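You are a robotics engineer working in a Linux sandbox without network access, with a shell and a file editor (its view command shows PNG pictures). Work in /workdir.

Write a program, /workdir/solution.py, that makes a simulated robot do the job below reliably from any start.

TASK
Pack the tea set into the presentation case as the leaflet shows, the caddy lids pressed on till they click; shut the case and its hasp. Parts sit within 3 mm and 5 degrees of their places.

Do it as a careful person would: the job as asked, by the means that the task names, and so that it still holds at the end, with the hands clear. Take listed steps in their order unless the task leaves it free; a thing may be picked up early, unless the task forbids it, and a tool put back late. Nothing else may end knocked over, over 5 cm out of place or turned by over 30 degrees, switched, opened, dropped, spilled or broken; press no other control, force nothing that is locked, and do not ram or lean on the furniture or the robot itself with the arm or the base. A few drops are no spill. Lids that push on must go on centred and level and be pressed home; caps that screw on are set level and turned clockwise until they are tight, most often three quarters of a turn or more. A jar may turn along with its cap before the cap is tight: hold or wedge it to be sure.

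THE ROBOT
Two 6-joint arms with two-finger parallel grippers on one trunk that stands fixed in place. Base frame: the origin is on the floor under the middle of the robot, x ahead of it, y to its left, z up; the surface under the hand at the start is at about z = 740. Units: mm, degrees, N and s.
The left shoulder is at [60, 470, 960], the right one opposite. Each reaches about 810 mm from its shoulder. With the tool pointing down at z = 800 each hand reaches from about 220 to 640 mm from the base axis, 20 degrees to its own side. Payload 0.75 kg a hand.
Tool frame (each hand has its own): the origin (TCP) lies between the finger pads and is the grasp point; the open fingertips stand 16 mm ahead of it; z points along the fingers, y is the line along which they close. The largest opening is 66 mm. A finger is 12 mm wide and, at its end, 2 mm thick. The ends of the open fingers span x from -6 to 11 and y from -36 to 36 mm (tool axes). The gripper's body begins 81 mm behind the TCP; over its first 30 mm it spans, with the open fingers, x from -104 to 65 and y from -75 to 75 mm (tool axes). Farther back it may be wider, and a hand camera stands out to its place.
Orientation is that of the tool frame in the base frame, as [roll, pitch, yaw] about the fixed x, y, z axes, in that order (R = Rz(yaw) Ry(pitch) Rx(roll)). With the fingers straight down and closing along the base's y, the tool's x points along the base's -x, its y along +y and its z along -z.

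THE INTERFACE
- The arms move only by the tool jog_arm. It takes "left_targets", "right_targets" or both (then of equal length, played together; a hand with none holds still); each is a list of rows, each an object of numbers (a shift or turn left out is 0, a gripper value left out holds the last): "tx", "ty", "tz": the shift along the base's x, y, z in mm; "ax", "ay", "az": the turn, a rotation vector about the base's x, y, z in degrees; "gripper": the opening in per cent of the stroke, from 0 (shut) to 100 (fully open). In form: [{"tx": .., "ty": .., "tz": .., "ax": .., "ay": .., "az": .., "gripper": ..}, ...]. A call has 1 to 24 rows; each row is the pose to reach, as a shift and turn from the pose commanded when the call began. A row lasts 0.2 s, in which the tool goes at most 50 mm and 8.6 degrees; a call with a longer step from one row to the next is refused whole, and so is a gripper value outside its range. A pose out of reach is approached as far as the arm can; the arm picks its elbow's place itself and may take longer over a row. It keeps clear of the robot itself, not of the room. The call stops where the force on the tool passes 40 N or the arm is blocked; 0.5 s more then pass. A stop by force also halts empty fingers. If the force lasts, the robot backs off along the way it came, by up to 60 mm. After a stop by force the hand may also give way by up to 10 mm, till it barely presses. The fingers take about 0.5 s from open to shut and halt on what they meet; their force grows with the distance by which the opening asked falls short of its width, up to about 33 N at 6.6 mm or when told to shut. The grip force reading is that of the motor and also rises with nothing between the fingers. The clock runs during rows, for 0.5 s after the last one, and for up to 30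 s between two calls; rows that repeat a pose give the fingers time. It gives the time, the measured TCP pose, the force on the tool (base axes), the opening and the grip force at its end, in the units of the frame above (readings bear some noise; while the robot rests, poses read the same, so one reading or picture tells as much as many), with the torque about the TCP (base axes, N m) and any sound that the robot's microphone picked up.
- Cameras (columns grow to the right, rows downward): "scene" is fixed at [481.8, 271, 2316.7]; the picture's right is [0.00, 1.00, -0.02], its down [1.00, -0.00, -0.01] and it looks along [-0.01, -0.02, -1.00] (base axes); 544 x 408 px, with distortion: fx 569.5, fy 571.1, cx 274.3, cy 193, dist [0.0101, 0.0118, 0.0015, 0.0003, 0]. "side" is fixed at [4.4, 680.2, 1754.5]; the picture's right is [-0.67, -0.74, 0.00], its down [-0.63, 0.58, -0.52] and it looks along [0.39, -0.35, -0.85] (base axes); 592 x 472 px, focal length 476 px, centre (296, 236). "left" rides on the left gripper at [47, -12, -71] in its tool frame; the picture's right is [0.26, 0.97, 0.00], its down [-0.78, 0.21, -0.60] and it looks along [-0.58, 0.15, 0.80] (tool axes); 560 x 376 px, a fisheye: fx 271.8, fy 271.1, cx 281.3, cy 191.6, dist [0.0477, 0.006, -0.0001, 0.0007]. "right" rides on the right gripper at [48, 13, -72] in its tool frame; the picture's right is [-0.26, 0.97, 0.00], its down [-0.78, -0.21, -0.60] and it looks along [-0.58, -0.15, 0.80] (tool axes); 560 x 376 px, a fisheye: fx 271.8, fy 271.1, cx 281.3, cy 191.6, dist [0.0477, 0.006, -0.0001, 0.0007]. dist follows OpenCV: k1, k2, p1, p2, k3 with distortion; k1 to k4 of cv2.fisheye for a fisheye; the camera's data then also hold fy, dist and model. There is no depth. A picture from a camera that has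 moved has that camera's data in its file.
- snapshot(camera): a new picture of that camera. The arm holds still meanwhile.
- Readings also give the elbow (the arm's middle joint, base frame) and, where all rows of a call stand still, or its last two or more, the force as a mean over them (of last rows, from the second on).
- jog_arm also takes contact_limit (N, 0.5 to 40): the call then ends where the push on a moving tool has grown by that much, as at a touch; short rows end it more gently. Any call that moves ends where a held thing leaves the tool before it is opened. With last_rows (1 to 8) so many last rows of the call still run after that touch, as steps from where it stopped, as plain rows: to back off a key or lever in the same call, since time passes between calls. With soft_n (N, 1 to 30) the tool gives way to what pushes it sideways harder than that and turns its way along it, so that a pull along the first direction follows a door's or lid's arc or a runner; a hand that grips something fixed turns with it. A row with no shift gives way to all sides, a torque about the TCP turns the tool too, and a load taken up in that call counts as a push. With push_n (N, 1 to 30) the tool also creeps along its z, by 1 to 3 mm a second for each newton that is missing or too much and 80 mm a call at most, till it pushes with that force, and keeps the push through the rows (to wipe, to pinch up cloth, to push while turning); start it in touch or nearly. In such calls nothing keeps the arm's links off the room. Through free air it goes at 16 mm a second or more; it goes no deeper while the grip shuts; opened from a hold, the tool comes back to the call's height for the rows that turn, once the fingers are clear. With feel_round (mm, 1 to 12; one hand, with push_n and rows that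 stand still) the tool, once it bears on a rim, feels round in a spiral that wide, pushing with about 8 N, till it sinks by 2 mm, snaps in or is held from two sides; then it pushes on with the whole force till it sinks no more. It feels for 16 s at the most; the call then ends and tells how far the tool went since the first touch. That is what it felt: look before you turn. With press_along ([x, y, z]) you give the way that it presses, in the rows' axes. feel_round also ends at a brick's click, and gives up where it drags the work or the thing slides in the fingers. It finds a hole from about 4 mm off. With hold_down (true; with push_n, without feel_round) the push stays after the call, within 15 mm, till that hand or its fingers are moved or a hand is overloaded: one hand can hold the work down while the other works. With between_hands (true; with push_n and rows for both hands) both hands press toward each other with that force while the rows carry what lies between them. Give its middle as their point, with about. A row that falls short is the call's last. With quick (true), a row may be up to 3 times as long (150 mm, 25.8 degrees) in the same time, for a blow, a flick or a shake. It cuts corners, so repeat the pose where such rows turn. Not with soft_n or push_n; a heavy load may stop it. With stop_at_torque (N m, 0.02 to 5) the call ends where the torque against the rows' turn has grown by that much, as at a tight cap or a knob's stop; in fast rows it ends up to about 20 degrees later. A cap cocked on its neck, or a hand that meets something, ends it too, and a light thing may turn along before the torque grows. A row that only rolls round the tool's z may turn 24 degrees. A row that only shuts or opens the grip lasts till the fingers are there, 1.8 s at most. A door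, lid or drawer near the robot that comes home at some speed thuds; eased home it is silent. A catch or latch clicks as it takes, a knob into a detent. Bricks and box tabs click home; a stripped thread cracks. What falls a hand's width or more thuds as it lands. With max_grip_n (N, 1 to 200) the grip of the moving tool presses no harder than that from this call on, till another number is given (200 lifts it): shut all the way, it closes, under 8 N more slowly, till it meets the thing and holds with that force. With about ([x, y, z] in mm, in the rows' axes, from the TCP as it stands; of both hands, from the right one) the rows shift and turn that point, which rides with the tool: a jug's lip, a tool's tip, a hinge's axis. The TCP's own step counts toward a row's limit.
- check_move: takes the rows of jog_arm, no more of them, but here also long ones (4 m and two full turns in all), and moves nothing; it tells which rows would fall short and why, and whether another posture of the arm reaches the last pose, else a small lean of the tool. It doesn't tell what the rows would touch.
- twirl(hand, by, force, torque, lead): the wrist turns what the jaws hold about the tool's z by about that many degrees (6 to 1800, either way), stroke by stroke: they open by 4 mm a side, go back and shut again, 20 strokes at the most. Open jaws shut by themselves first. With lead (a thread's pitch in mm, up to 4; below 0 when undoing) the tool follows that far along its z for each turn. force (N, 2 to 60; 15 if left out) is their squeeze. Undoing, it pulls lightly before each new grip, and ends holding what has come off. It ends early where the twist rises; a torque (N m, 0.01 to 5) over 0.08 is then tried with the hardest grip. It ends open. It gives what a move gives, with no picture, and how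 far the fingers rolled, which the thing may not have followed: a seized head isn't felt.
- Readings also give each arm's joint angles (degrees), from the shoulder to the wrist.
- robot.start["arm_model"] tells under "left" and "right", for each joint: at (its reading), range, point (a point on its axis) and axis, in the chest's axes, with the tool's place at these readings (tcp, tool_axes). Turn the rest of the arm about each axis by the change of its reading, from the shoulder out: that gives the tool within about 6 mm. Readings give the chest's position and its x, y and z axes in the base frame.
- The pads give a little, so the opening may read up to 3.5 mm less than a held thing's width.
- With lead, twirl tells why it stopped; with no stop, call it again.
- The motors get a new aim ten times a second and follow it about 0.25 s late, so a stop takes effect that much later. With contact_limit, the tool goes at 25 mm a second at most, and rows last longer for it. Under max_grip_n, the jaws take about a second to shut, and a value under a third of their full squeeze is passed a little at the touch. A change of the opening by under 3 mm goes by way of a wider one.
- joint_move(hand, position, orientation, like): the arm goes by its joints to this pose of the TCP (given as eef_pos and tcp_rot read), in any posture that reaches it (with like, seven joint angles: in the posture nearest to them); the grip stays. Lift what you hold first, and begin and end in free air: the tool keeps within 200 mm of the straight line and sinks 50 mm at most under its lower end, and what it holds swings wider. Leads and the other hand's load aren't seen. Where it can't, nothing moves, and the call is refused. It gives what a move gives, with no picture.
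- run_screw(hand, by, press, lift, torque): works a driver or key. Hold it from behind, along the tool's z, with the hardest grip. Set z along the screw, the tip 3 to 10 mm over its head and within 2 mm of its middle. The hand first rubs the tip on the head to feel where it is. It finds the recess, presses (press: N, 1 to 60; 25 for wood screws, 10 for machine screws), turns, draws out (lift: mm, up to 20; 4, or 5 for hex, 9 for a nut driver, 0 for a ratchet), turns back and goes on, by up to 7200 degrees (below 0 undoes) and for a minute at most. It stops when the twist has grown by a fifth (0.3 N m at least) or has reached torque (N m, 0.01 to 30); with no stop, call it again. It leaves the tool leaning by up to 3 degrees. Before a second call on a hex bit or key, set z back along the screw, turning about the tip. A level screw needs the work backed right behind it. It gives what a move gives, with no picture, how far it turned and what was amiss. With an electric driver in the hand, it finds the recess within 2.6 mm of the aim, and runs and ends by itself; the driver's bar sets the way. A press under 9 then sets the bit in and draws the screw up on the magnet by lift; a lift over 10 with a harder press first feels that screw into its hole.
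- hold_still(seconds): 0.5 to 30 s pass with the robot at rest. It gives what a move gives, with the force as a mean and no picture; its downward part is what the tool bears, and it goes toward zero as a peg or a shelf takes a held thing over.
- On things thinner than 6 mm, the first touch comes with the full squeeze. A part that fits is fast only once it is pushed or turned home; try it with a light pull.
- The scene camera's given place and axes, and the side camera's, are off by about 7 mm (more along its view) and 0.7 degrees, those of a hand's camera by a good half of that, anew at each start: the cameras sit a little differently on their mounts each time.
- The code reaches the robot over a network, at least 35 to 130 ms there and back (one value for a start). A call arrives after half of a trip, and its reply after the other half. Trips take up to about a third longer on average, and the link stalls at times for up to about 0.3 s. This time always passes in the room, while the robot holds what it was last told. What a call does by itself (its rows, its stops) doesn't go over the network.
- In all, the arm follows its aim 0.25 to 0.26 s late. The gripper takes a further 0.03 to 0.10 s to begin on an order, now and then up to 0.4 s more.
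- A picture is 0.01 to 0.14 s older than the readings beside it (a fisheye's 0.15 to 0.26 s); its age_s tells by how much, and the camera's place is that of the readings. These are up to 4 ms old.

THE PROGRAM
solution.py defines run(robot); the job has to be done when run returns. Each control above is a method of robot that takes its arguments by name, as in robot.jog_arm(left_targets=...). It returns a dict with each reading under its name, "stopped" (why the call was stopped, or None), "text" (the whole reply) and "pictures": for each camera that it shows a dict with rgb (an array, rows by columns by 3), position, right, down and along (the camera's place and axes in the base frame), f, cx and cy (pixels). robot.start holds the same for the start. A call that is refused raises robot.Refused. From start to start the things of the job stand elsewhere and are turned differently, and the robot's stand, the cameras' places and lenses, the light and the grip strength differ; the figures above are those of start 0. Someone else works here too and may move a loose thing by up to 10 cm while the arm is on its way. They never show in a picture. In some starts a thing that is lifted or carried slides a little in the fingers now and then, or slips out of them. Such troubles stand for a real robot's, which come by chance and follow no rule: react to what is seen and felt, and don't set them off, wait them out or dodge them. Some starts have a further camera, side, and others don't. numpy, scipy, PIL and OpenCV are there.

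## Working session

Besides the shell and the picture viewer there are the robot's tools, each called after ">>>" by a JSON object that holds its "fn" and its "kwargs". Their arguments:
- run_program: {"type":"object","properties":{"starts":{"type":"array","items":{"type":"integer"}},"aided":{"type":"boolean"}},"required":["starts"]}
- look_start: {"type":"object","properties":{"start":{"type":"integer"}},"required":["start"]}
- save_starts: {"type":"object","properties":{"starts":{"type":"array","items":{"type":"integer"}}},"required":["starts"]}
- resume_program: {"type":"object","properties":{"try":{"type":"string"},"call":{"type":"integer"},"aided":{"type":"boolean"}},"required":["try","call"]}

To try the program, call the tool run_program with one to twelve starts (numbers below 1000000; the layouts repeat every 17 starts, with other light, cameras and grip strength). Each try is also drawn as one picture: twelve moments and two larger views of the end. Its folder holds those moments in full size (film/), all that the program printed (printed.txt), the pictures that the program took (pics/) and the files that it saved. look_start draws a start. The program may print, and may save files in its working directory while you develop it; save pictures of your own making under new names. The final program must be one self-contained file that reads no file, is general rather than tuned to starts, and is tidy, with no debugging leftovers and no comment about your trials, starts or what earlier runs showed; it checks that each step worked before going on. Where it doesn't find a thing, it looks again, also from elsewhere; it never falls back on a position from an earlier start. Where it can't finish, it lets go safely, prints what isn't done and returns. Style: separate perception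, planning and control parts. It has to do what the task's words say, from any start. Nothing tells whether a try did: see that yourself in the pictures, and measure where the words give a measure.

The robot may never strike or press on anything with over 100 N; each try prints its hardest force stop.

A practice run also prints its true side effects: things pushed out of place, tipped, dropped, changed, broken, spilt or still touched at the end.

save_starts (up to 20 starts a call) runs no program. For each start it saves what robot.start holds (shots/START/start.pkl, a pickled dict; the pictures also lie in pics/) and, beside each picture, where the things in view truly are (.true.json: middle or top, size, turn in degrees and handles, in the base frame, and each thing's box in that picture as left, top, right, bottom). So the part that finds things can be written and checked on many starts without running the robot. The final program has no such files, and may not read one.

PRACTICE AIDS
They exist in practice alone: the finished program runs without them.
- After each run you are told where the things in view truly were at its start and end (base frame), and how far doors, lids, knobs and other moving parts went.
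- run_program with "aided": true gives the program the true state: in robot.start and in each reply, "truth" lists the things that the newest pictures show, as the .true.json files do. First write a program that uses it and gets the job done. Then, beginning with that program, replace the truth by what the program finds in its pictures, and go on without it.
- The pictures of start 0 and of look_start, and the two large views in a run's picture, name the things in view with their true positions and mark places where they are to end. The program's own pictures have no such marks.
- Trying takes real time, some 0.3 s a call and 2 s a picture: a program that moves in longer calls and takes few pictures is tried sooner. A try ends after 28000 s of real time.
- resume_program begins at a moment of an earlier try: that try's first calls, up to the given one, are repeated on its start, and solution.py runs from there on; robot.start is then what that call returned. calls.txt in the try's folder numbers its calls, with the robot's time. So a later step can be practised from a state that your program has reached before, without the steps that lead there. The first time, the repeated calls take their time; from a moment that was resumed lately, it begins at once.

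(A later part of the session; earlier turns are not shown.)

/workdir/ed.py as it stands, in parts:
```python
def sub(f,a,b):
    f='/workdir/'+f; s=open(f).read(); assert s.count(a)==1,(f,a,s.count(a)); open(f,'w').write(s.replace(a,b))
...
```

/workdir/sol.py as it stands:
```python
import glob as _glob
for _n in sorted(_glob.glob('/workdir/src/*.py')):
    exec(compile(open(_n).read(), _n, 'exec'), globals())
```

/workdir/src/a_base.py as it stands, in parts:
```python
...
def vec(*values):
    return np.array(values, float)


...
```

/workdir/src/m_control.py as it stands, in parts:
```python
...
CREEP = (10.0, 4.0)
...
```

View /workdir/v/a.png

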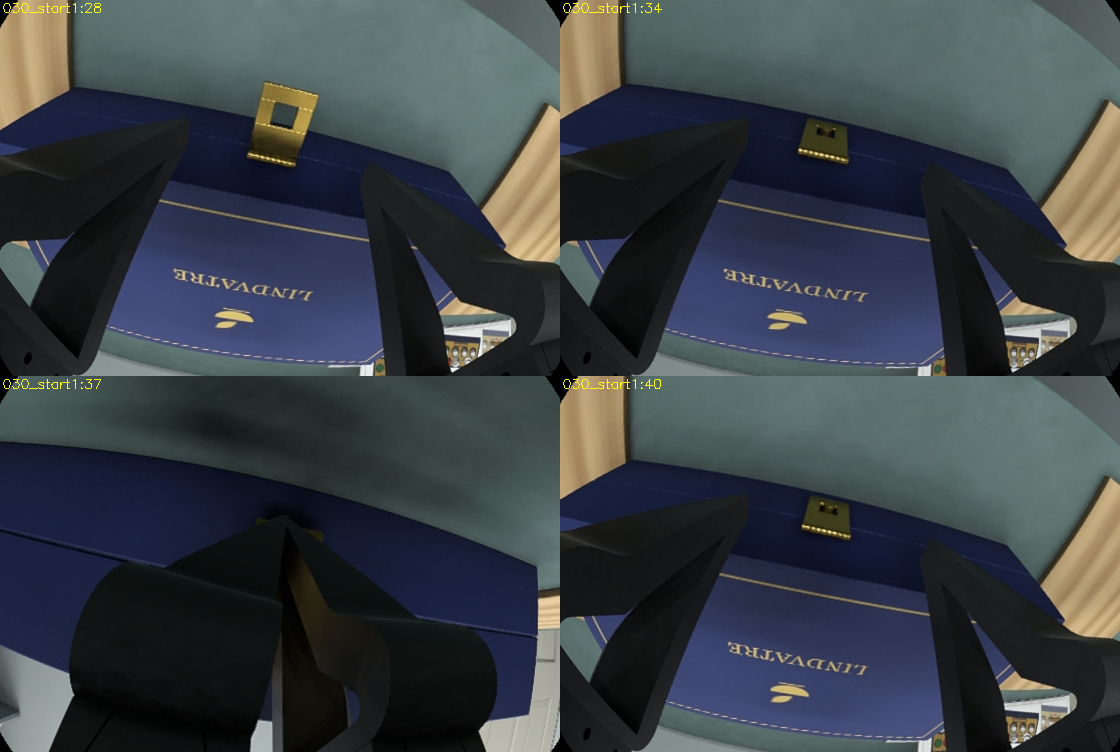

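```bash
cd /workdir && ls && wc -l src/*.py && cat build && cat src/o_shut.py
```

```text
__pycache__
build
dev.py
ed.py
exp
fpall
lg
mont.py
pics
py
resume.txt
runs
shots
sol.py
solution.py
src
start0
v
   168 src/a_base.py
    99 src/b_arm.py
    65 src/c_colour.py
   209 src/d_edges.py
   164 src/e_shapes.py
   213 src/e_turned.py
   111 src/f_layout.py
   160 src/g_calibration.py
    69 src/h_eyes.py
   213 src/i_world.py
   124 src/j_eyes.py
   253 src/j_find.py
    87 src/j_track.py
   148 src/k_plan.py
   293 src/l_grasp.py
   122 src/l_haul.py
    41 src/l_places.py
    61 src/l_shut.py
   176 src/m_control.py
   160 src/n_rig.py
   214 src/o_handle.py
    79 src/o_shut.py
   130 src/p_job.py
  3359 total
#!/bin/bash
cd /workdir; cat src/*.py "$@" > solution.py; python3 -m py_compile solution.py && wc -l solution.py


class Closer:
    """Shuts the lid and its hasp."""

    def __init__(self, rig):
        self.rig, self.world, self.eyes = rig, rig.world, rig.eyes

    def lower_lid(self):
        rig, world = self.rig, self.world
        arm, sweep = plan_lid(rig)
        say(' lid', arm.side, 'lean %.0f %.0f' % tuple(lean_of(sweep[[0, -1]])))  #DEV
        poses = world.case @ sweep
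        rig.travel(arm, poses[0] @ pose(-35.0 * UP), HASP_OPENING)
        view = self.eyes.look(arm)
        dev_note('hasp', view, world)  #DEV
        seen = see_hasp(world, view)
        if not seen:
            raise Trouble('the hasp is not where it should be')
        angle, shift = seen
        shift += (world.case @ (hasp_pose(world.lid_angle, angle) - lid_pose(world.lid_angle)) @ np.r_[HASP_PINCH, 1.0])[:3]
        world.lid_touched = True
        shift += self.pinch(arm, shifted(poses[0], shift))
        poses[:, :3, 3] += np.linspace(1.0, -0.5, len(poses)).clip(0.0)[:, None] * shift
        self.lead(arm, poses[1:])
        arm.set_gap(HASP_OPENING)
        arm.back_off()
        world.lid_angle = 0.0
        rig.get_bearings()

    @staticmethod
    def pinch(arm, T):
        """Pinches the hasp, ever less deep, till it lies on the pads and not in the hollow behind them; gives the shift."""
        for depth in np.arange(4.0, -11.0, -3.5):
            goal = T @ pose(depth * UP)
            arm.follow([goal], CREEP, rest=2)
            arm.settle(goal, 1.5, tries=2)
            arm.set_gap(0.0, max_grip_n=FIRM_GRIP)
            say('   pinched', depth, arm.gap, arm.miss(goal))  #DEV
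            if abs(arm.gap - 2 * HASP_HALF) < 1.3:
                return arm.miss(T) @ T[:3, 2] * T[:3, 2]
            if arm.gap < HASP_HALF:
                break
            arm.set_gap(2 * HASP_HALF + 10.0)
        raise Trouble('the hasp is not between the fingers')

    def lead(self, arm, poses):
        """Leads the lid along its arc in stretches; after each, the arc's radius gives way to what the hand has met."""
        outward = spokes(self.world.case, poses)
        for stretch in np.split(np.arange(len(poses)), range(4, len(poses) - 18, 4)):
            stopped, last = arm.follow(poses[stretch], free=False)['stopped'], stretch[-1]
            say('   led', last, arm.gap, difference(arm.pose, poses[last]), 'radial %.1f' % (arm.miss(poses[last]) @ outward[last]), arm.force)  #DEV
            dev_snap(self.rig, arm)  #DEV
            if stopped:
                return
            poses[:, :3, 3] += outward * (arm.miss(poses[last]) @ outward[last] - 0.5)

    def push_hasp(self):
        rig, world = self.rig, self.world
        arm, sweep = plan_hasp(rig)
        say(' hasp', arm.side, 'lean %.0f' % lean_of(sweep[0]))  #DEV
        self.check_hasp(arm)
        if world.hasp_shut:
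            return
        rig.travel(arm, world.case @ sweep[0] @ pose(-35.0 * UP), 0.0)
        arm.follow(world.case @ np.vstack([sweep, [shifted(sweep[-1], vec(0.0, 3.0, 0.0))]]), CREEP, free=False, rest=2)
        say('   pushed', difference(arm.pose, world.case @ sweep[-1]), arm.force)  #DEV
        arm.back_off()
        world.calibration.loosen('case', (3.0, 3.0, 1.0))
        self.check_hasp(arm)

    def check_hasp(self, arm):
        self.rig.travel(arm, hasp_viewpoint(self.rig, arm), FULL_GAP)
        view = self.eyes.look(arm)
        dev_note('hasp', view, self.world)  #DEV
        seen = see_hasp(self.world, view)
        if 'case' in view.astray or not seen:
            raise Trouble('the case or its hasp is not where it was')
        self.world.hasp_shut = seen[0] > 84.0
```

```bash
cd /workdir && cat src/l_shut.py && cat src/p_job.py
```

```text
# ======================================================================
# Planning: leading the lid home by its hasp, and pushing the hasp down. Poses are in the case's frame.
# ======================================================================

HASP_PINCH, HASP_PUSH = HASP_HINGE - vec(0.0, 26.0, 0.0), HASP_HINGE - vec(0.0, 35.0, -2.0)
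HASP_OPENING = 48.0


def lid_sweep(lid_angle, first_lean, last_lean, skew):
    """The tool's poses while it pinches the hasp's edges and leads the lid down, slowly at the end."""
    angles = np.r_[np.arange(lid_angle, 10.0, -3.5), np.linspace(10.0, 0.0, 21)]
    return np.array([pose(apply(lid_pose(angle), HASP_PINCH),
                          tool_axes(90.0 + skew * share ** 2, last_lean + share * (first_lean - last_lean)))
                     for angle, share in zip(angles, angles / LID_OPEN)]) @ pose(-vec(PAD_X, 0.0, 7.5))


def spokes(case, poses):
    """The directions from the lid's hinge to the poses."""
    return unit((apply(inverse(case), poses[:, :3, 3]) - HINGE) * vec(0, 1, 1)) @ case[:3, :3].T


def hasp_sweep(lean, skew):
    """The tool's poses while its shut fingertips push the hasp round, from well above it."""
    return np.array([pose(apply(hasp_pose(0.0, angle), HASP_PUSH), tool_axes(90.0 + skew, lean))
                     for angle in np.r_[-25:75:5, 75:91:2.5]]) @ pose(-vec(1.0, 0.0, 16.0))


def plan_sweep(rig, sweeps, gap):
    """The arm and the sweep, of some with their costs, that leave it the most reach and room."""
    world, plans = rig.world, []
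    for arm in rig.arms:
        solids = world.furniture() + world.part_solids([part for part in world.parts if part.place]) + [
            world.grounds()[0], rig.parked_hand(rig.other(arm))]
        for sweep, cost in sweeps:
            poses = world.case @ np.vstack([[sweep[0] @ pose(-35.0 * UP)], sweep])
            angles, spare = arm.linkage.solve(poses)
            if spare.min() > 1.0 and np.abs(np.diff(angles, axis=0)).max() < 25.0:
                room = arm_room(arm.linkage, poses, hand_balls(gap), solids).min()
                plans += [(min(spare.min(), 20.0) + min(room, 12.0) - cost, arm, sweep)] * bool(room > 3.0)
    if not plans:
        raise Trouble('it is out of reach')
    return max(plans, key=lambda plan: plan[0])[1:]


def plan_lid(rig):
    return plan_sweep(rig, [(lid_sweep(rig.world.lid_angle, first, last, skew), 0.7 * abs(skew) + 0.1 * abs(last - 40))
                            for first in range(50, 101, 10) for last in (30, 40, 50) for skew in range(-24, 25, 8)], HASP_OPENING)


def plan_hasp(rig):
    return plan_sweep(rig, [(hasp_sweep(lean, skew), 0.4 * abs(skew) + 0.3 * abs(lean - 42))
                            for lean in (34, 42, 50) for skew in range(-24, 25, 8)], 0.0)


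def hasp_viewpoint(rig, arm):
    """A pose of the tool from which its camera looks down along the front of the shut case."""
    poses = rig.world.case @ np.array([pose([0.0, -128.0, 118.0], tool_axes(90.0 + skew, lean))
                                       for lean in (0, 8, 16) for skew in (0, -20, 20, -40, 40)])
    return poses[np.argmax(rig.admits(arm, poses, 8.0))]


# ======================================================================
# The job
# ======================================================================

MISHAPS = (Trouble, ValueError, IndexError, cv2.error)


class Job:
    """Does the steps in their order, and recovers from what goes wrong in them."""

    def __init__(self, robot):
        self.rig = Rig(robot)
        self.world, self.handler = self.rig.world, Handler(self.rig)
        self.inspected = False

    def work(self):
        world, hauler, closer = self.world, Hauler(self.rig), Closer(self.rig)
        self.insist('finding the parts', lambda: world.parts, self.rig.take_stock)
        self.insist('turning the case toward the robot', lambda: any(part.place for part in world.parts) or hauler.is_done(), hauler.step, 16)
        for _ in range(3):
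            for place in PLACES:
                self.insist('packing the ' + place.name, lambda: world.packed(place), lambda: self.fill(place), 12)
            self.insist('checking the parts', lambda: self.inspected or self.open_places(), self.inspect)
            if self.inspected:
                break
        else:
            raise Trouble('parts keep leaving their places')
        self.insist('shutting the lid', lambda: not world.lid_angle, closer.lower_lid)
        self.insist('shutting the hasp', lambda: world.hasp_shut, closer.push_hasp)
        self.insist('clearing the hands', lambda: all(map(self.rig.is_parked, self.rig.arms)), self.rig.park_both)

    def open_places(self):
        return [place for place in PLACES if not self.world.packed(place)]

    def insist(self, what, is_done, step, tries=4):
        """Repeats a step till it is done; after each mishap it recovers first."""
        mishap = None
        for _ in range(tries):
            try:
                if mishap:
                    self.recover(mishap)
                    mishap = None
                if is_done():
                    return
                checkpoint(self, what)  #DEV
                step()
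            except MISHAPS as raised:
                mishap = raised
                print('%s: %s' % (what, mishap))
                dev_trouble(mishap)  #DEV
        if mishap or not is_done():
            raise Trouble(what + ' has failed')

    def recover(self, mishap):
        """Frees the hands, and looks again at whatever may have moved."""
        rig, lost = self.rig, mishap.part if isinstance(mishap, Lost) else None
        self.world.parts = [part for part in self.world.parts if part is not lost]
        for arm in rig.arms:
            if arm.load is lost:
                arm.carry(None, None)
            if not rig.is_parked(arm):
                if not arm.load:
                    arm.set_gap(min(arm.gap + 8.0, FULL_GAP))
                if arm.pose[2, 3] < TABLE_Z + 130.0:
                    arm.follow([shifted(arm.pose, 40.0 * UP) if arm.load else backed_off(arm.pose, 50.0)], CREEP, free=False)
        if lost:
            return rig.take_stock()
        rig.get_bearings()
        for arm in rig.arms:
            if arm.load:
                self.handler.put(arm, LegPlanner(rig, arm.load).way_down(arm))

    def fill(self, place):
        """Carries a part one leg toward the place; what has fallen into the case comes first."""
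        world = self.world
        loose = [part for part in world.parts if not part.place]
        fallen = [part for part in loose if world.over_case(part.middle)]
        parts = [part for part in fallen or loose if part.shape is place.shape]
        if fallen and not parts:
            part, leg = fallen[0], LegPlanner(self.rig, fallen[0]).fetch()
            if not leg:
                raise Trouble('no way is found to take the %s out' % part.shape.name)
        elif parts:
            part, leg = plan_leg(self.rig, parts, world.target_at(place))
        else:
            return self.rig.take_stock()
        say(' leg', place.name, leg.arm.side, 'risk %.2f' % leg.risk, 'lean %.0f' % lean_of(part.T @ leg.grasp), 'tilt %.0f' % part.tilt, 'final' if leg.target.place else leg.target.T[:3, 3])  #DEV
        self.handler.carry(part, leg)

    def inspect(self):
        """Looks at each part that lies uppermost in the case, and closer at one that seems to be off its place."""
        rig, world = self.rig, self.world
        parts = [world.packed(place) for place in PLACES if not any(other.base is place for other in PLACES)]
        tops = np.array([apply(part.T, UP * part.shape.height) for part in parts])
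        views = rig.survey(tops)

        def sits(part, views):
            seen = see_packed(world, views, part, part.place)
            say('   inspected', part.place.name, 'merit %.2f' % seen.merit, len(views))  #DEV
            return seen.merit > SEEN and world.is_seated(seen, part.place, 2.0)

        for part, top in zip(parts, tops):
            if not sits(part, [view for view, _ in best_sights(world, views, top, 2)]) and not sits(part, rig.close_looks(top)):
                raise Lost(part, 'has left its place')
        self.inspected = True

    def give_up(self, reason):
        """Sets down what is held, clears the hands, and says what is not done."""
        for _ in range(3):
            try:
                self.recover(reason)
                self.rig.park_both()
                break
            except MISHAPS as raised:
                reason = raised
        left = ['the %s is not packed' % place.name for place in self.open_places()]
        left += ['the lid is not shut'] * bool(self.world.lid_angle) + ['the hasp is not shut'] * (not self.world.hasp_shut)
        print('Not done: %s.' % '; '.join(left or ['the hands are not clear']))


def run(robot):
    job = Job(robot)
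    try:
        job.work()
        print('The tea set is packed; the case and its hasp are shut.')
    except Trouble as trouble:
        print('Giving up: %s.' % trouble)
        job.give_up(trouble)
```

```bash
cd /workdir && cat > /tmp/e.py <<'EOF'
from ed import *
sub('src/o_shut.py', "vec(0.0, 3.0, 0.0))]]), CREEP", "vec(0.0, 5.0, 0.0))]]), CREEP")
EOF
./py /tmp/e.py; cat ed.py | head -30; cat exp/e13.py exp/wrap.py exp/rec.py; cat resume.txt; grep -n "5.0, 0.0))\]\])" src/o_shut.py
```

```text
def sub(f,a,b):
    f='/workdir/'+f; s=open(f).read(); assert s.count(a)==1,(f,a,s.count(a)); open(f,'w').write(s.replace(a,b))
def cut(f,a,b,new=''):
    "replace from marker a up to (not including) marker b (None: end of file)"
    f='/workdir/'+f; s=open(f).read(); assert s.count(a)==1,(f,a,s.count(a)); i=s.index(a); j=len(s) if b is None else s.index(b,i+1); open(f,'w').write(s[:i]+new+s[j:])
def add(f,t): open('/workdir/'+f,'a').write(t)

_stock = Rig.take_stock
def take_stock(self):
    _DEV['stock'] = _DEV.get('stock', 0) + 1
    if _DEV['stock'] > 7: raise SystemError('too many surveys')
    _stock(self)
Rig.take_stock = take_stock
def run(robot):
    robot, job = dev_begin(robot)
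    job = job or Job(robot)
    for a in job.rig.arms: a.shunned = getattr(a, 'shunned', [])
    try:
        job.work()
        print('DONE')
    except (Trouble, SystemError) as e:
        print('FAILED', e)
    checkpoint(job, 'end')
    print('calls', robot.n, 'cpu %.0f' % time.process_time(), 'case', job.world.case[:2, 3], heading(job.world.case[:3, 0]), 'missing', [s.name for s in job.world.missing()])

class _Saver(_pickle.Pickler):
    def persistent_id(s, o):
        if isinstance(o, Recorder): return ('robot',)
        if isinstance(o, type) and globals().get(o.__name__) is o and o.__module__ == Recorder.__module__: return ('g', o.__name__)
        if isinstance(o, (Turned, Scoop)): return ('s', o.name)
        if isinstance(o, Place): return ('p', o.name)
class _Loader(_pickle.Unpickler):
    def persistent_load(s, k):
        if k[0] == 'robot': return s.robot
        if k[0] == 'g': return globals()[k[1]]
        return next(x for x in (TEA_SET if k[0] == 's' else PLACES) if x.name == k[1])
_DEV = {}
def checkpoint(job, label=''):
    robot = _DEV['robot']; n = robot.n + _DEV.get('base', 0)
    say('== checkpoint', n, label, 't', robot.last['time_s'], 'cpu %.0f' % time.process_time())
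    import gzip
    for v in job.rig.eyes.blank.values(): v.image = v.raw = v.labels = None; v.inset = np.round(v.inset)
    with gzip.open('ck%d.pkl' % n, 'wb', 1) as f: _Saver(f, 4).dump(job)
def load_checkpoint(path, robot):
    import gzip
    L = _Loader(gzip.open(path, 'rb')); L.robot = robot
    return L.load()
def dev_begin(robot):
    "gives the recorder and the resumed job, if any"
    import os, re
    robot = _DEV['robot'] = Recorder(robot); job = None
    if robot.start['time_s'] > 0:
        run, n = open('/workdir/resume.txt').read().split()
        _DEV['base'] = int(n); job = load_checkpoint('/workdir/runs/%s/ck%s.pkl' % (run, n), robot)
    return robot, job
def dev_view(kind, view, seen, was):
    robot = _DEV['robot']; d = difference(seen.T, was.T)
    say('   %s #%d %s merit %.2f d %s tilt %.1f' % (kind, robot.n, seen.shape.name, seen.merit, d, seen.tilt), {k[0]: '%d/%d' % tuple(v) for k, v in view.support.items()}, view.astray or '')
    robot.note('view', what=kind, shape=seen.shape.name, T=seen.T, was=was.T, cam=view.T, merit=seen.merit, hidden=np.packbits(view.hidden))
def dev_note(kind, view, world):
    robot = _DEV['robot']
    say('   %s #%d' % (kind, robot.n), {k[0]: '%d/%d' % tuple(v) for k, v in getattr(view, 'support', {}).items()}, getattr(view, 'astray', '') or '')
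    robot.note('lidview', what=kind, cam=view.T, case=world.case, lid=world.lid_angle, hidden=np.packbits(view.hidden))
def dev_snap(rig, arm):
    side = arm.side
    picture = rig.robot.snapshot(camera=side)['pictures'][side]
    dev_note('snap', View(picture, arm.pose @ rig.calibration.mount(side)), rig.world)
    if 'side' in _DEV.get('cams', ()): rig.robot.snapshot(camera='side')
def dev_trouble(e):
    import traceback
    say('!! trouble:', e, '' if isinstance(e, Trouble) else traceback.format_exc())
    _DEV['troubles'] = _DEV.get('troubles', 0) + 1
    if _DEV['troubles'] > _DEV.get('most', 7): raise SystemError('too many troubles')

# ---------------- development wrapper (not part of the final program)
import pickle as _pickle
np.set_printoptions(suppress=True, precision=1, linewidth=200)
_LOGF = open('log.txt', 'w')
def say(*a):
    print(*a, file=_LOGF, flush=True)
class Recorder:
    def __init__(s, robot):
        s._r = robot; s.start = robot.start; s.Refused = robot.Refused; s.n = 0; s.last = robot.start
        s._f = open('calls.pkl', 'wb'); s._put('start', {}, robot.start)
    def _put(s, name, kw, o):
        o = dict(o)
        if o.get('pictures'):
            o['pictures'] = {c: dict(p, rgb=cv2.imencode('.png', np.asarray(p['rgb'])[..., :3], [cv2.IMWRITE_PNG_COMPRESSION, 1])[1].tobytes()) for c, p in o['pictures'].items()}
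        _pickle.dump((name, kw, o), s._f); s._f.flush()
    def __getattr__(s, name):
        f = getattr(s._r, name)
        def call(**kw):
            o = f(**kw); s.n += 1; s._put(name, kw, o); s.last = o if 'time_s' in o else s.last
            extra = {k: v for k, v in o.items() if not k.startswith(('left_', 'right_', 'chest')) and k not in ('text', 'pictures', 'truth', 'time_s', 'stops so far') and 'allow a turn' not in k and not k.startswith('stopped in') and v}
            if extra: say('   call', s.n, name, extra)
            return o
        return call
    def note(s, kind, **k):
        _pickle.dump(('note', dict(k, kind=kind, n=s.n), {}), s._f); s._f.flush()
025_start1 482
66:        arm.follow(world.case @ np.vstack([sweep, [shifted(sweep[-1], vec(0.0, 5.0, 0.0))]]), CREEP, free=False, rest=2)
```

```bash
cd /workdir && cat src/o_handle.py src/n_rig.py
```

```text
# ======================================================================
# Control: taking parts and setting them down
# ======================================================================

GRIP_FORCE, FIRM_GRIP = 20.0, 32.0
TINS = (RED_CADDY, GREEN_CADDY) + CADDY_LIDS
SEEN = 0.45


class Handler:
    """Carries parts, one leg at a time."""

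    def __init__(self, rig):
        self.rig, self.world, self.eyes = rig, rig.world, rig.eyes

    def carry(self, part, leg):
        if self.take(part, leg):
            self.put(leg.arm, leg.target)

    def take(self, part, leg):
        """Picks the part up, unless a close look shows that the grasp has to be planned anew."""
        arm, shape = leg.arm, part.shape
        self.rig.travel(arm, backed_off(part.T @ leg.grasp, HOVER), opening(shape, OPEN_PLAY))
        view = self.eyes.look(arm)
        seen = see_again(self.world, view, part)
        dev_view('hover', view, seen, part)  #DEV
        if seen.merit < SEEN:
            raise Lost(part, 'is not where it was')
        if shape.round:
            seen.T = pose(seen.T[:3, 3], turn_onto(part.T[:3, 2], seen.T[:3, 2]) @ part.T[:3, :3])
        change, part.T = difference(seen.T, part.T), seen.T
        if norm(change[:3]) > 7.0 or norm(change[3:]) > 9.0:
            return False
        ahead = apply(inverse(leg.grasp), shape.body)
        if not arm.reach_in(part.T @ leg.grasp, min(21.0 - ahead[np.abs(ahead[:, 0]) < 16.0, 2].min(), HOVER)):
            raise Lost(part, 'cannot be reached as it was seen')
        arm.set_gap(0.0, max_grip_n=FIRM_GRIP if shape in TINS else GRIP_FORCE)
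        say('   grip', arm.miss(part.T @ leg.grasp), 'gap', arm.gap, 'width', shape.width)  #DEV
        if not shape.width - 6.0 < arm.gap < shape.width + 3.0:
            raise Lost(part, 'is not between the fingers')
        hold = inverse(arm.pose) @ part.T
        hold[1, 3] -= apply(hold, UP * shape.grip[0])[1]
        sunk = max(float(self.world.ground(part.middle)) - part.T[2, 3], 0.0) if part.tilt < 35 else 0.0
        arm.carry(part, hold)
        arm.clicked = False
        arm.follow([shifted(arm.pose, UP * (24.0 + sunk))], CREEP, free=False)
        return True

    def put(self, arm, target):
        """Sets the arm's load down at the target; tells the world where it has come to rest."""
        for attempt in range(6):
            seat = self.line_up(arm, target, attempt)
            if self.enter(arm, seat, target) and self.bring_home(arm, seat, target):
                return self.let_go(arm, target, seat)
            self.world.calibration.loosen('case', (2.0, 2.0, 0.7))
            arm.follow([shifted(seat, UP * (target.entry + 10.0))], CREEP, free=False)
        raise Trouble('the %s does not go into its place' % arm.load.shape.name)

    def aim(self, arm, target):
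        """The tool's pose with the load on the target, as a function that follows what further looks reveal."""
        part, world = arm.load, self.world
        target = world.target_at(target.place) if target.place else target
        risks, poses = LegPlanner(self.rig, part).place_risks(arm, target, inverse(arm.hold)[None])
        say('   put risk %.2f' % risks.min())  #DEV
        if not np.isfinite(risks.min()):
            raise Trouble('the %s cannot be set down as it is held' % part.shape.name)
        rest = poses[risks.argmin(), 0] @ arm.hold
        in_case = inverse(world.case) @ rest
        return lambda: (world.case @ in_case if target.place else rest) @ inverse(arm.hold)

    def line_up(self, arm, target, attempt):
        """Brings the load just over the target; gives the tool's pose with the load seated."""
        part, seat = arm.load, self.aim(arm, target)
        if not attempt:
            self.rig.travel(arm, shifted(seat(), UP * (target.entry + 20.0)))
        for looks in range(5):
            before, hold = seat(), arm.hold
            view = self.eyes.look(arm)
            dev_view('held', view, part, Part(part.shape, arm.pose @ hold))  #DEV
            if target.place and 'case' in view.astray:
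                raise Trouble('the case is not where it was')
            change = difference(seat(), before)
            if norm(change[3:]) > 7.0:
                seat = self.aim(arm, target)
                self.rig.travel(arm, shifted(seat(), UP * (target.entry + 20.0)))
            elif not target.place or (looks or attempt) and norm(change[:3]) < 2.5:
                break
            else:
                arm.follow([shifted(seat(), UP * (target.entry + 8.0))], CREEP, rest=2)
        return seat()

    def enter(self, arm, seat, target):
        """Takes the load past the rim of its place; tells whether it has gone in, as far as its height can tell."""
        foot, stop = arm.hold[:3, 3], stop_height(arm, target)
        path = way_in(self.rig, arm, seat, target)
        arm.follow(path[:1], CREEP, rest=2)
        arm.settle(path[0], 0.9 if target.place else 2.5, foot, 4)
        say('   above', arm.miss(path[0], foot), 'stop %.1f' % stop)  #DEV
        if not target.place:
            return True
        arm.follow(path[1:], (2.5, 2.5), free=False, rest=2)
        say('   entered', arm.miss(seat, foot), 'entry', target.entry, 'turn', difference(arm.pose, seat)[3:])  #DEV
        passed = max(target.entry - 4.0, stop + 1.5)
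        if arm.height_over(seat) > passed:
            arm.descend(seat, max(target.entry - 9.0, stop - 0.5), 1000.0)
        return arm.height_over(seat) < passed

    def bring_home(self, arm, seat, target):
        """Takes the load the rest of its way down; tells whether it may be let go."""
        if target.place and arm.load.shape in CADDY_LIDS:
            return self.press_home(arm, seat)
        stop = stop_height(arm, target)
        if arm.height_over(seat) > stop + 1.5:
            arm.descend(seat, stop, stop + 2.0)
        return True

    def press_home(self, arm, seat):
        """Presses a caddy's lid down, harder and harder, till it clicks or goes astray; tells whether it has clicked."""
        inward = -bearing(arm.linkage.azimuth(seat[:3, 3]))
        for depth in (1.0, 8.0, 16.0, 25.0, 35.0):
            if not arm.clicked:
                arm.follow([shifted(seat, depth * (0.25 * inward - UP))], (5.0, 4.0), free=False, rest=3)
            miss = arm.miss(seat, arm.hold[:3, 3])
            say('   pressed', depth, miss, arm.force, arm.clicked)  #DEV
            if arm.clicked or norm(miss[:2]) > 5.0 or not -3.5 < miss[2] < (4.5 if depth > 1.0 else 7.0):
                break
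        arm.follow([arm.pose], CREEP, free=False, rest=2)
        self.world.calibration.loosen('case', (2.0, 2.0, 0.7))
        return arm.clicked

    def let_go(self, arm, target, seat):
        """Opens the fingers, backs off, and sees how the part has come to rest."""
        part, place, world = arm.load, target.place, self.world
        T, gap = seat @ arm.hold, opening(part.shape, RELEASE_PLAY)
        for _ in range(3):
            arm.set_gap(gap)
            if arm.gap > gap - 3.5:
                break
            say('   wedged', arm.gap, arm.height_over(seat))  #DEV
            arm.set_gap(0.0)
            arm.follow([shifted(arm.pose, 3.0 * UP)], CREEP, free=False, rest=2)
        arm.carry(None, None)
        part.T, part.place = T if place else world.dropped(part.shape, T), place
        arm.back_off()
        if place:
            world.calibration.loosen('case', (0.7, 0.7, 0.25))
        view = self.eyes.look(arm)
        seen = see_packed(world, [view], part, place) if place else see_again(world, view, part)
        dev_view('left', view, seen, part)  #DEV
        if seen.merit < SEEN:
            part.place = None
            raise Lost(part, 'is not seen where it was set down')
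        part.T, part.tries = seen.T, part.tries + bool(place)
        if place and part.shape not in CADDY_LIDS and not world.is_seated(part, place, 0.3 * (part.tries - 1)):
            part.place = None
        elif place:
            part.T = pose([*part.middle[:2], place.T[2, 3] + TABLE_Z], turn_z(heading(part.T[:3, 0])))


class Hauler:
    """Slides the case round to face the robot."""

    def __init__(self, rig):
        self.rig, self.world, self.handler = rig, rig.world, Handler(rig)

    def is_done(self):
        return is_handy(self.world) and not stranded(self.rig, self.world.case)

    def step(self):
        """Moves a part out of the case's way, or the case away from such a part, or else pulls the case along its way."""
        way, blockers = way_round(self.world)
        blockers += [part for part in stranded(self.rig, self.world.case if is_handy(self.world) else way[-1])
                     if part not in blockers]
        say(' way', [(*T[:2, 3].round().tolist(), round(heading(T[:3, 0]))) for T in way[::4]], [p.shape.name for p in blockers])  #DEV

        def keep_out(points, radius):
            return np.min([case_clearance(way, points + UP * height).min(0) for height in (10.0, 55.0)], 0) < radius + 26.0

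        if blockers:
            legs = {part: LegPlanner(self.rig, part).fetch(keep_out) for part in blockers}
            part = min(blockers, key=lambda part: legs[part].risk if legs[part] else np.inf)
            way = way_aside(self.world, part)
            if legs[part] and (legs[part].risk < RISKY or len(way) < 2):
                return self.handler.carry(part, legs[part])
        self.pull(way)

    def pull(self, way):
        haul, world = plan_haul(self.rig, way), self.world
        arm = haul.arm
        say(' haul', arm.side, haul.width, haul.grasp[:2, 3], 'lean %.0f' % lean_of(haul.grasp), len(haul.way), '%.2f' % haul.merit)  #DEV
        self.rig.travel(arm, backed_off(world.case @ haul.grasp, HOVER), haul.width + OPEN_PLAY)
        if 'case' in self.rig.eyes.look(arm).astray or not arm.reach_in(world.case @ haul.grasp, 20.0):
            raise Trouble('the case is not where it was')
        arm.set_gap(0.0, max_grip_n=200.0)
        say('   grip', arm.miss(world.case @ haul.grasp), 'gap', arm.gap)  #DEV
        if abs(arm.gap - haul.width) > 6.0:
            raise Trouble('the case is not between the fingers')
        grasp, before = inverse(world.case) @ arm.pose, world.landmarks()
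        goal = haul.way[-1] @ grasp
        arm.follow(haul.way @ grasp, (12.0, 3.0), free=False, rest=2)
        say('   pulled', difference(arm.pose, goal), arm.gap)  #DEV
        lag = np.clip(difference(goal, arm.pose) * vec(1, 1, 0, 0, 0, 1), -12.0, 12.0)
        arm.follow([moved(goal, 1.6 * lag)], (6.0, 2.0), free=False, rest=2)
        say('   pulled', difference(arm.pose, goal), arm.gap)  #DEV
        arm.follow([arm.pose], free=False)
        world.calibration.set_landmark('case', arm.pose @ inverse(grasp))
        world.follow(before)
        case = world.case  #DEV
        arm.set_gap(haul.width + OPEN_PLAY)
        arm.back_off()
        self.rig.get_bearings()
        say('   case', world.case[:2, 3], heading(world.case[:3, 0]), 'slip', difference(world.case, case))  #DEV


class Rig:
    """Both arms, with their cameras, in the world."""

    def __init__(self, robot):
        self.robot = robot
        self.calibration = Calibration(robot.start, {side: Linkage(robot.start, side) for side in SIDES})
        self.world = World(self.calibration)
        self.eyes = Eyes(robot, self.world)
        self.arms = [Arm(robot, side, self.calibration) for side in SIDES]

    def other(self, arm):
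        return self.arms[arm is self.arms[0]]

    def parking_pose(self, arm):
        y = self.world.middle[1]
        azimuth = arm.linkage.azimuth(vec(330.0, max(y + 380.0, 430.0) if arm.side == 'left' else max(y - 480.0, -470.0), 0.0))
        return pose(arm.linkage.shoulder + 265.0 * bearing(azimuth), tool_axes(azimuth))

    def parked_hand(self, arm):
        return block(*HAND_BOUNDS, self.parking_pose(arm))

    def solids_for(self, arm, but=()):
        """All that the arm has to keep clear of, the other hand as it is parked included."""
        return self.world.solids(but) + [self.parked_hand(self.other(arm))]

    def admits(self, arm, poses, room):
        """Which of the poses leave so much room to the arm with its hand open, and are like none that it has failed at."""
        good = arm_room(arm.linkage, poses, hand_balls(FULL_GAP), self.solids_for(arm)) > room
        for T in arm.shunned:
            good &= ~are_alike(poses, T)
        return good

    def is_parked(self, arm):
        return norm(arm.miss(self.parking_pose(arm))) < 30.0

    def park(self, arm):
        if not self.is_parked(arm):
            idle = block(*HAND_BOUNDS, self.other(arm).pose)
            self._go(arm, self.parking_pose(arm), self.world.solids([arm.load]) + [idle], None if arm.load else FULL_GAP)

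    def park_both(self):
        for arm in self.arms:
            self.park(arm)

    def travel(self, arm, goal, gap=None):
        """Takes the hand and its load to a pose, after the other one has made way."""
        self.park(self.other(arm))
        self._go(arm, goal, self.solids_for(arm, [arm.load]), gap)

    def _go(self, arm, goal, solids, gap):
        routes = (plan_route(arm.linkage, arm.pose, goal, arm.balls(gap or 0.0), solids, margin) for margin in (20.0, 12.0, 5.0))
        route = next(filter(None, routes), None)
        if not route or arm.follow(route, rest=2, gap=gap)['stopped'] or arm.settle(goal, 12.0, tries=1) > 15.0:
            arm.shunned.append(goal)
            raise Trouble('the %s arm %s' % (arm.side, 'was held up on its way' if route else 'finds no free way'))

    def get_bearings(self):
        """Moves the hands aside and finds the case and the boards; gives the view from above."""
        if not self.world.board_names and not self.world.survey_from_above(self.eyes.overhead(self.robot.start['pictures']['scene'])):
            raise Trouble('the case or a board is not in sight')
        self.park_both()
        return self.eyes.find_landmarks()

    def take_stock(self):
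        """Looks for the parts whose places are not known, and takes closer looks at whatever is in doubt."""
        world = self.world
        world.unknown = []
        views = self.survey(self.busy_points(self.get_bearings()))
        visited = []
        for rounds_left in (3, 2, 1, 0):
            found, doubtful = find_parts(world, views, world.middle[:2] + (-230, -600), world.middle[:2] + (330, 580))
            fresh = [spot for spot in doubtful if all(norm(spot - other) > 25.0 for other in visited)]
            unsure = [part for part in found if rounds_left and any(norm((part.middle - spot)[:2]) < 35.0 for spot in fresh)]
            world.parts += [part for part in found if part not in unsure]
            say('  stock', [(p.shape.name, round(p.merit, 2), p.middle.round(), round(p.tilt)) for p in found if p.merit < 0.7 or len(found) < 4], 'unsure', len(unsure), 'spots', len(fresh), 'missing', [s.name for s in world.missing()])  #DEV
            world.unknown = [spot for spot in doubtful if world.missing()
                             and all(norm((part.middle - spot)[:2]) > 35.0 for part in world.parts)]
            if not world.missing() or not fresh or not rounds_left:
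                return
            for spot in fresh[:len(world.missing()) + 1]:
                visited.append(spot)
                views += self.close_looks(spot)

    def close_looks(self, spot):
        """Up to two close views of a spot, from different sides."""
        options = []
        for arm in self.arms:
            poses = close_viewpoints(arm.linkage, spot + 10.0 * UP)
            eyes = (poses @ self.calibration.mount(arm.side))[:, :3, 3]
            good = self.admits(arm, poses, 14.0) & ~self.world.behind_case(eyes, spot[None], 10.0)[:, 0]
            options += [(arm, T, unit(eye - spot)) for T, eye in zip(poses[good], eyes[good])]
        views = []
        while options and len(views) < 2:
            arm, T, sight = max(options, key=lambda option: option[2][2] - 0.1 * self.is_parked(option[0]))
            options = [option for option in options if angle_between(option[2], sight) > 28.0]
            self.travel(arm, T, FULL_GAP)
            views.append(self.eyes.look(arm))
        return views

    def outlooks(self, arm, points):
        """The poses from which the arm's camera can look down at the table, each with how well it shows each point."""
        poses = viewpoints(arm.linkage)
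        poses = poses[self.admits(arm, poses, 25.0)]
        cameras = poses @ self.calibration.mount(arm.side)
        return poses, np.concatenate([sight_quality(self.world, self.eyes.blank[arm.side], cameras[i:i + 100], points)
                                      for i in range(0, len(poses), 100)])

    def acquaint(self, arm):
        """Takes the view that shows most of the landmarks, to learn the arm's errors."""
        world = self.world
        points = np.vstack([apply(T, world.landmark_outline(name, 900.0 * UP).point[::3] + UP)
                            for name, T in world.landmarks().items()])
        poses, qualities = self.outlooks(arm, points)
        self.travel(arm, poses[np.sqrt(qualities).sum(1).argmax()], FULL_GAP)
        return self.eyes.look(arm)

    def survey(self, points, most=16):
        """Takes views till each point has been shown well twice; gives the views."""
        options = [(arm, T, quality) for arm in self.arms for T, quality in zip(*self.outlooks(arm, points))]
        qualities = np.array([option[2] for option in options])
        places = np.array([option[1][:3, 3] for option in options])
        chosen, need, enough = [], np.full(len(points), 2.0), max(0.03 * len(points), 1.5)
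        while len(chosen) < most:
            gains = np.minimum(qualities, need) @ np.minimum(need, 1.5)
            if gains.max() < enough:
                break
            best = gains.argmax()
            chosen.append(options[best][:2])
            need = np.maximum(need - qualities[best], 0.0)
            nearby = np.linalg.norm(places - places[best], axis=1) < 90.0
            qualities[nearby] *= np.where(qualities[best] > 0.2, 0.2, 1.0)
        views = []
        for arm in sorted(self.arms, key=self.is_parked):
            poses = [T for owner, T in chosen if owner is arm]
            if not self.world.parts:
                views.append(self.acquaint(arm))
            while poses:
                nearest = np.argmin([norm((arm.linkage.solve(T)[0] - arm.angles) * vec(2, 2, 2, 1, 1, 0.5)) for T in poses])
                T = poses.pop(nearest)
                if self.admits(arm, T[None], 12.0)[0]:
                    self.travel(arm, T, FULL_GAP)
                    views.append(self.eyes.look(arm))
        for view in views:
            self.eyes.relocate(view)
        return views

    def busy_points(self, view):
        """Points of the work area in which an overhead view shows neither bare ground nor a known part."""
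        chart, world = Chart(view, TABLE_Z + 15.0), self.world
        known = np.zeros_like(view.hidden)
        for hull in world.covers():
            paint_hull(known, view, hull)
        busy = ~among(chart.labels, (TABLE, BOARD)) & (sample(grown(known, 2), view.project(chart.points)) == 0)
        busy = cv2.dilate(cv2.morphologyEx(np.uint8(busy), cv2.MORPH_OPEN, np.ones((3, 3))), np.ones((5, 5)))
        points = chart.points[::5, ::5][busy[::5, ::5] > 0]
        points = points[world.in_work_area(points) & ~world.over_case(points, 15.0)]
        in_case = apply(world.case, [(x, y, INSERT_TOP) for x in range(-140, 141, 35) for y in range(-80, 81, 40)])
        return np.vstack([points, in_case]) if world.parts else points
```

```bash
cd /workdir && ./build exp/rec.py exp/wrap.py exp/e13.py && (time ./py exp/mock.py 4 2>&1 | tail -5)
```

```text
3452 solution.py
 leg cup 4 right risk 0.16 lean 0 tilt 0 final
 leg scoop right risk 0.75 lean 5 tilt 5 final
 lid left lean 80 40
 hasp left lean 42
calls 425 cpu 45
real	0m46.903s
user	0m39.102s
sys	0m7.627s
```

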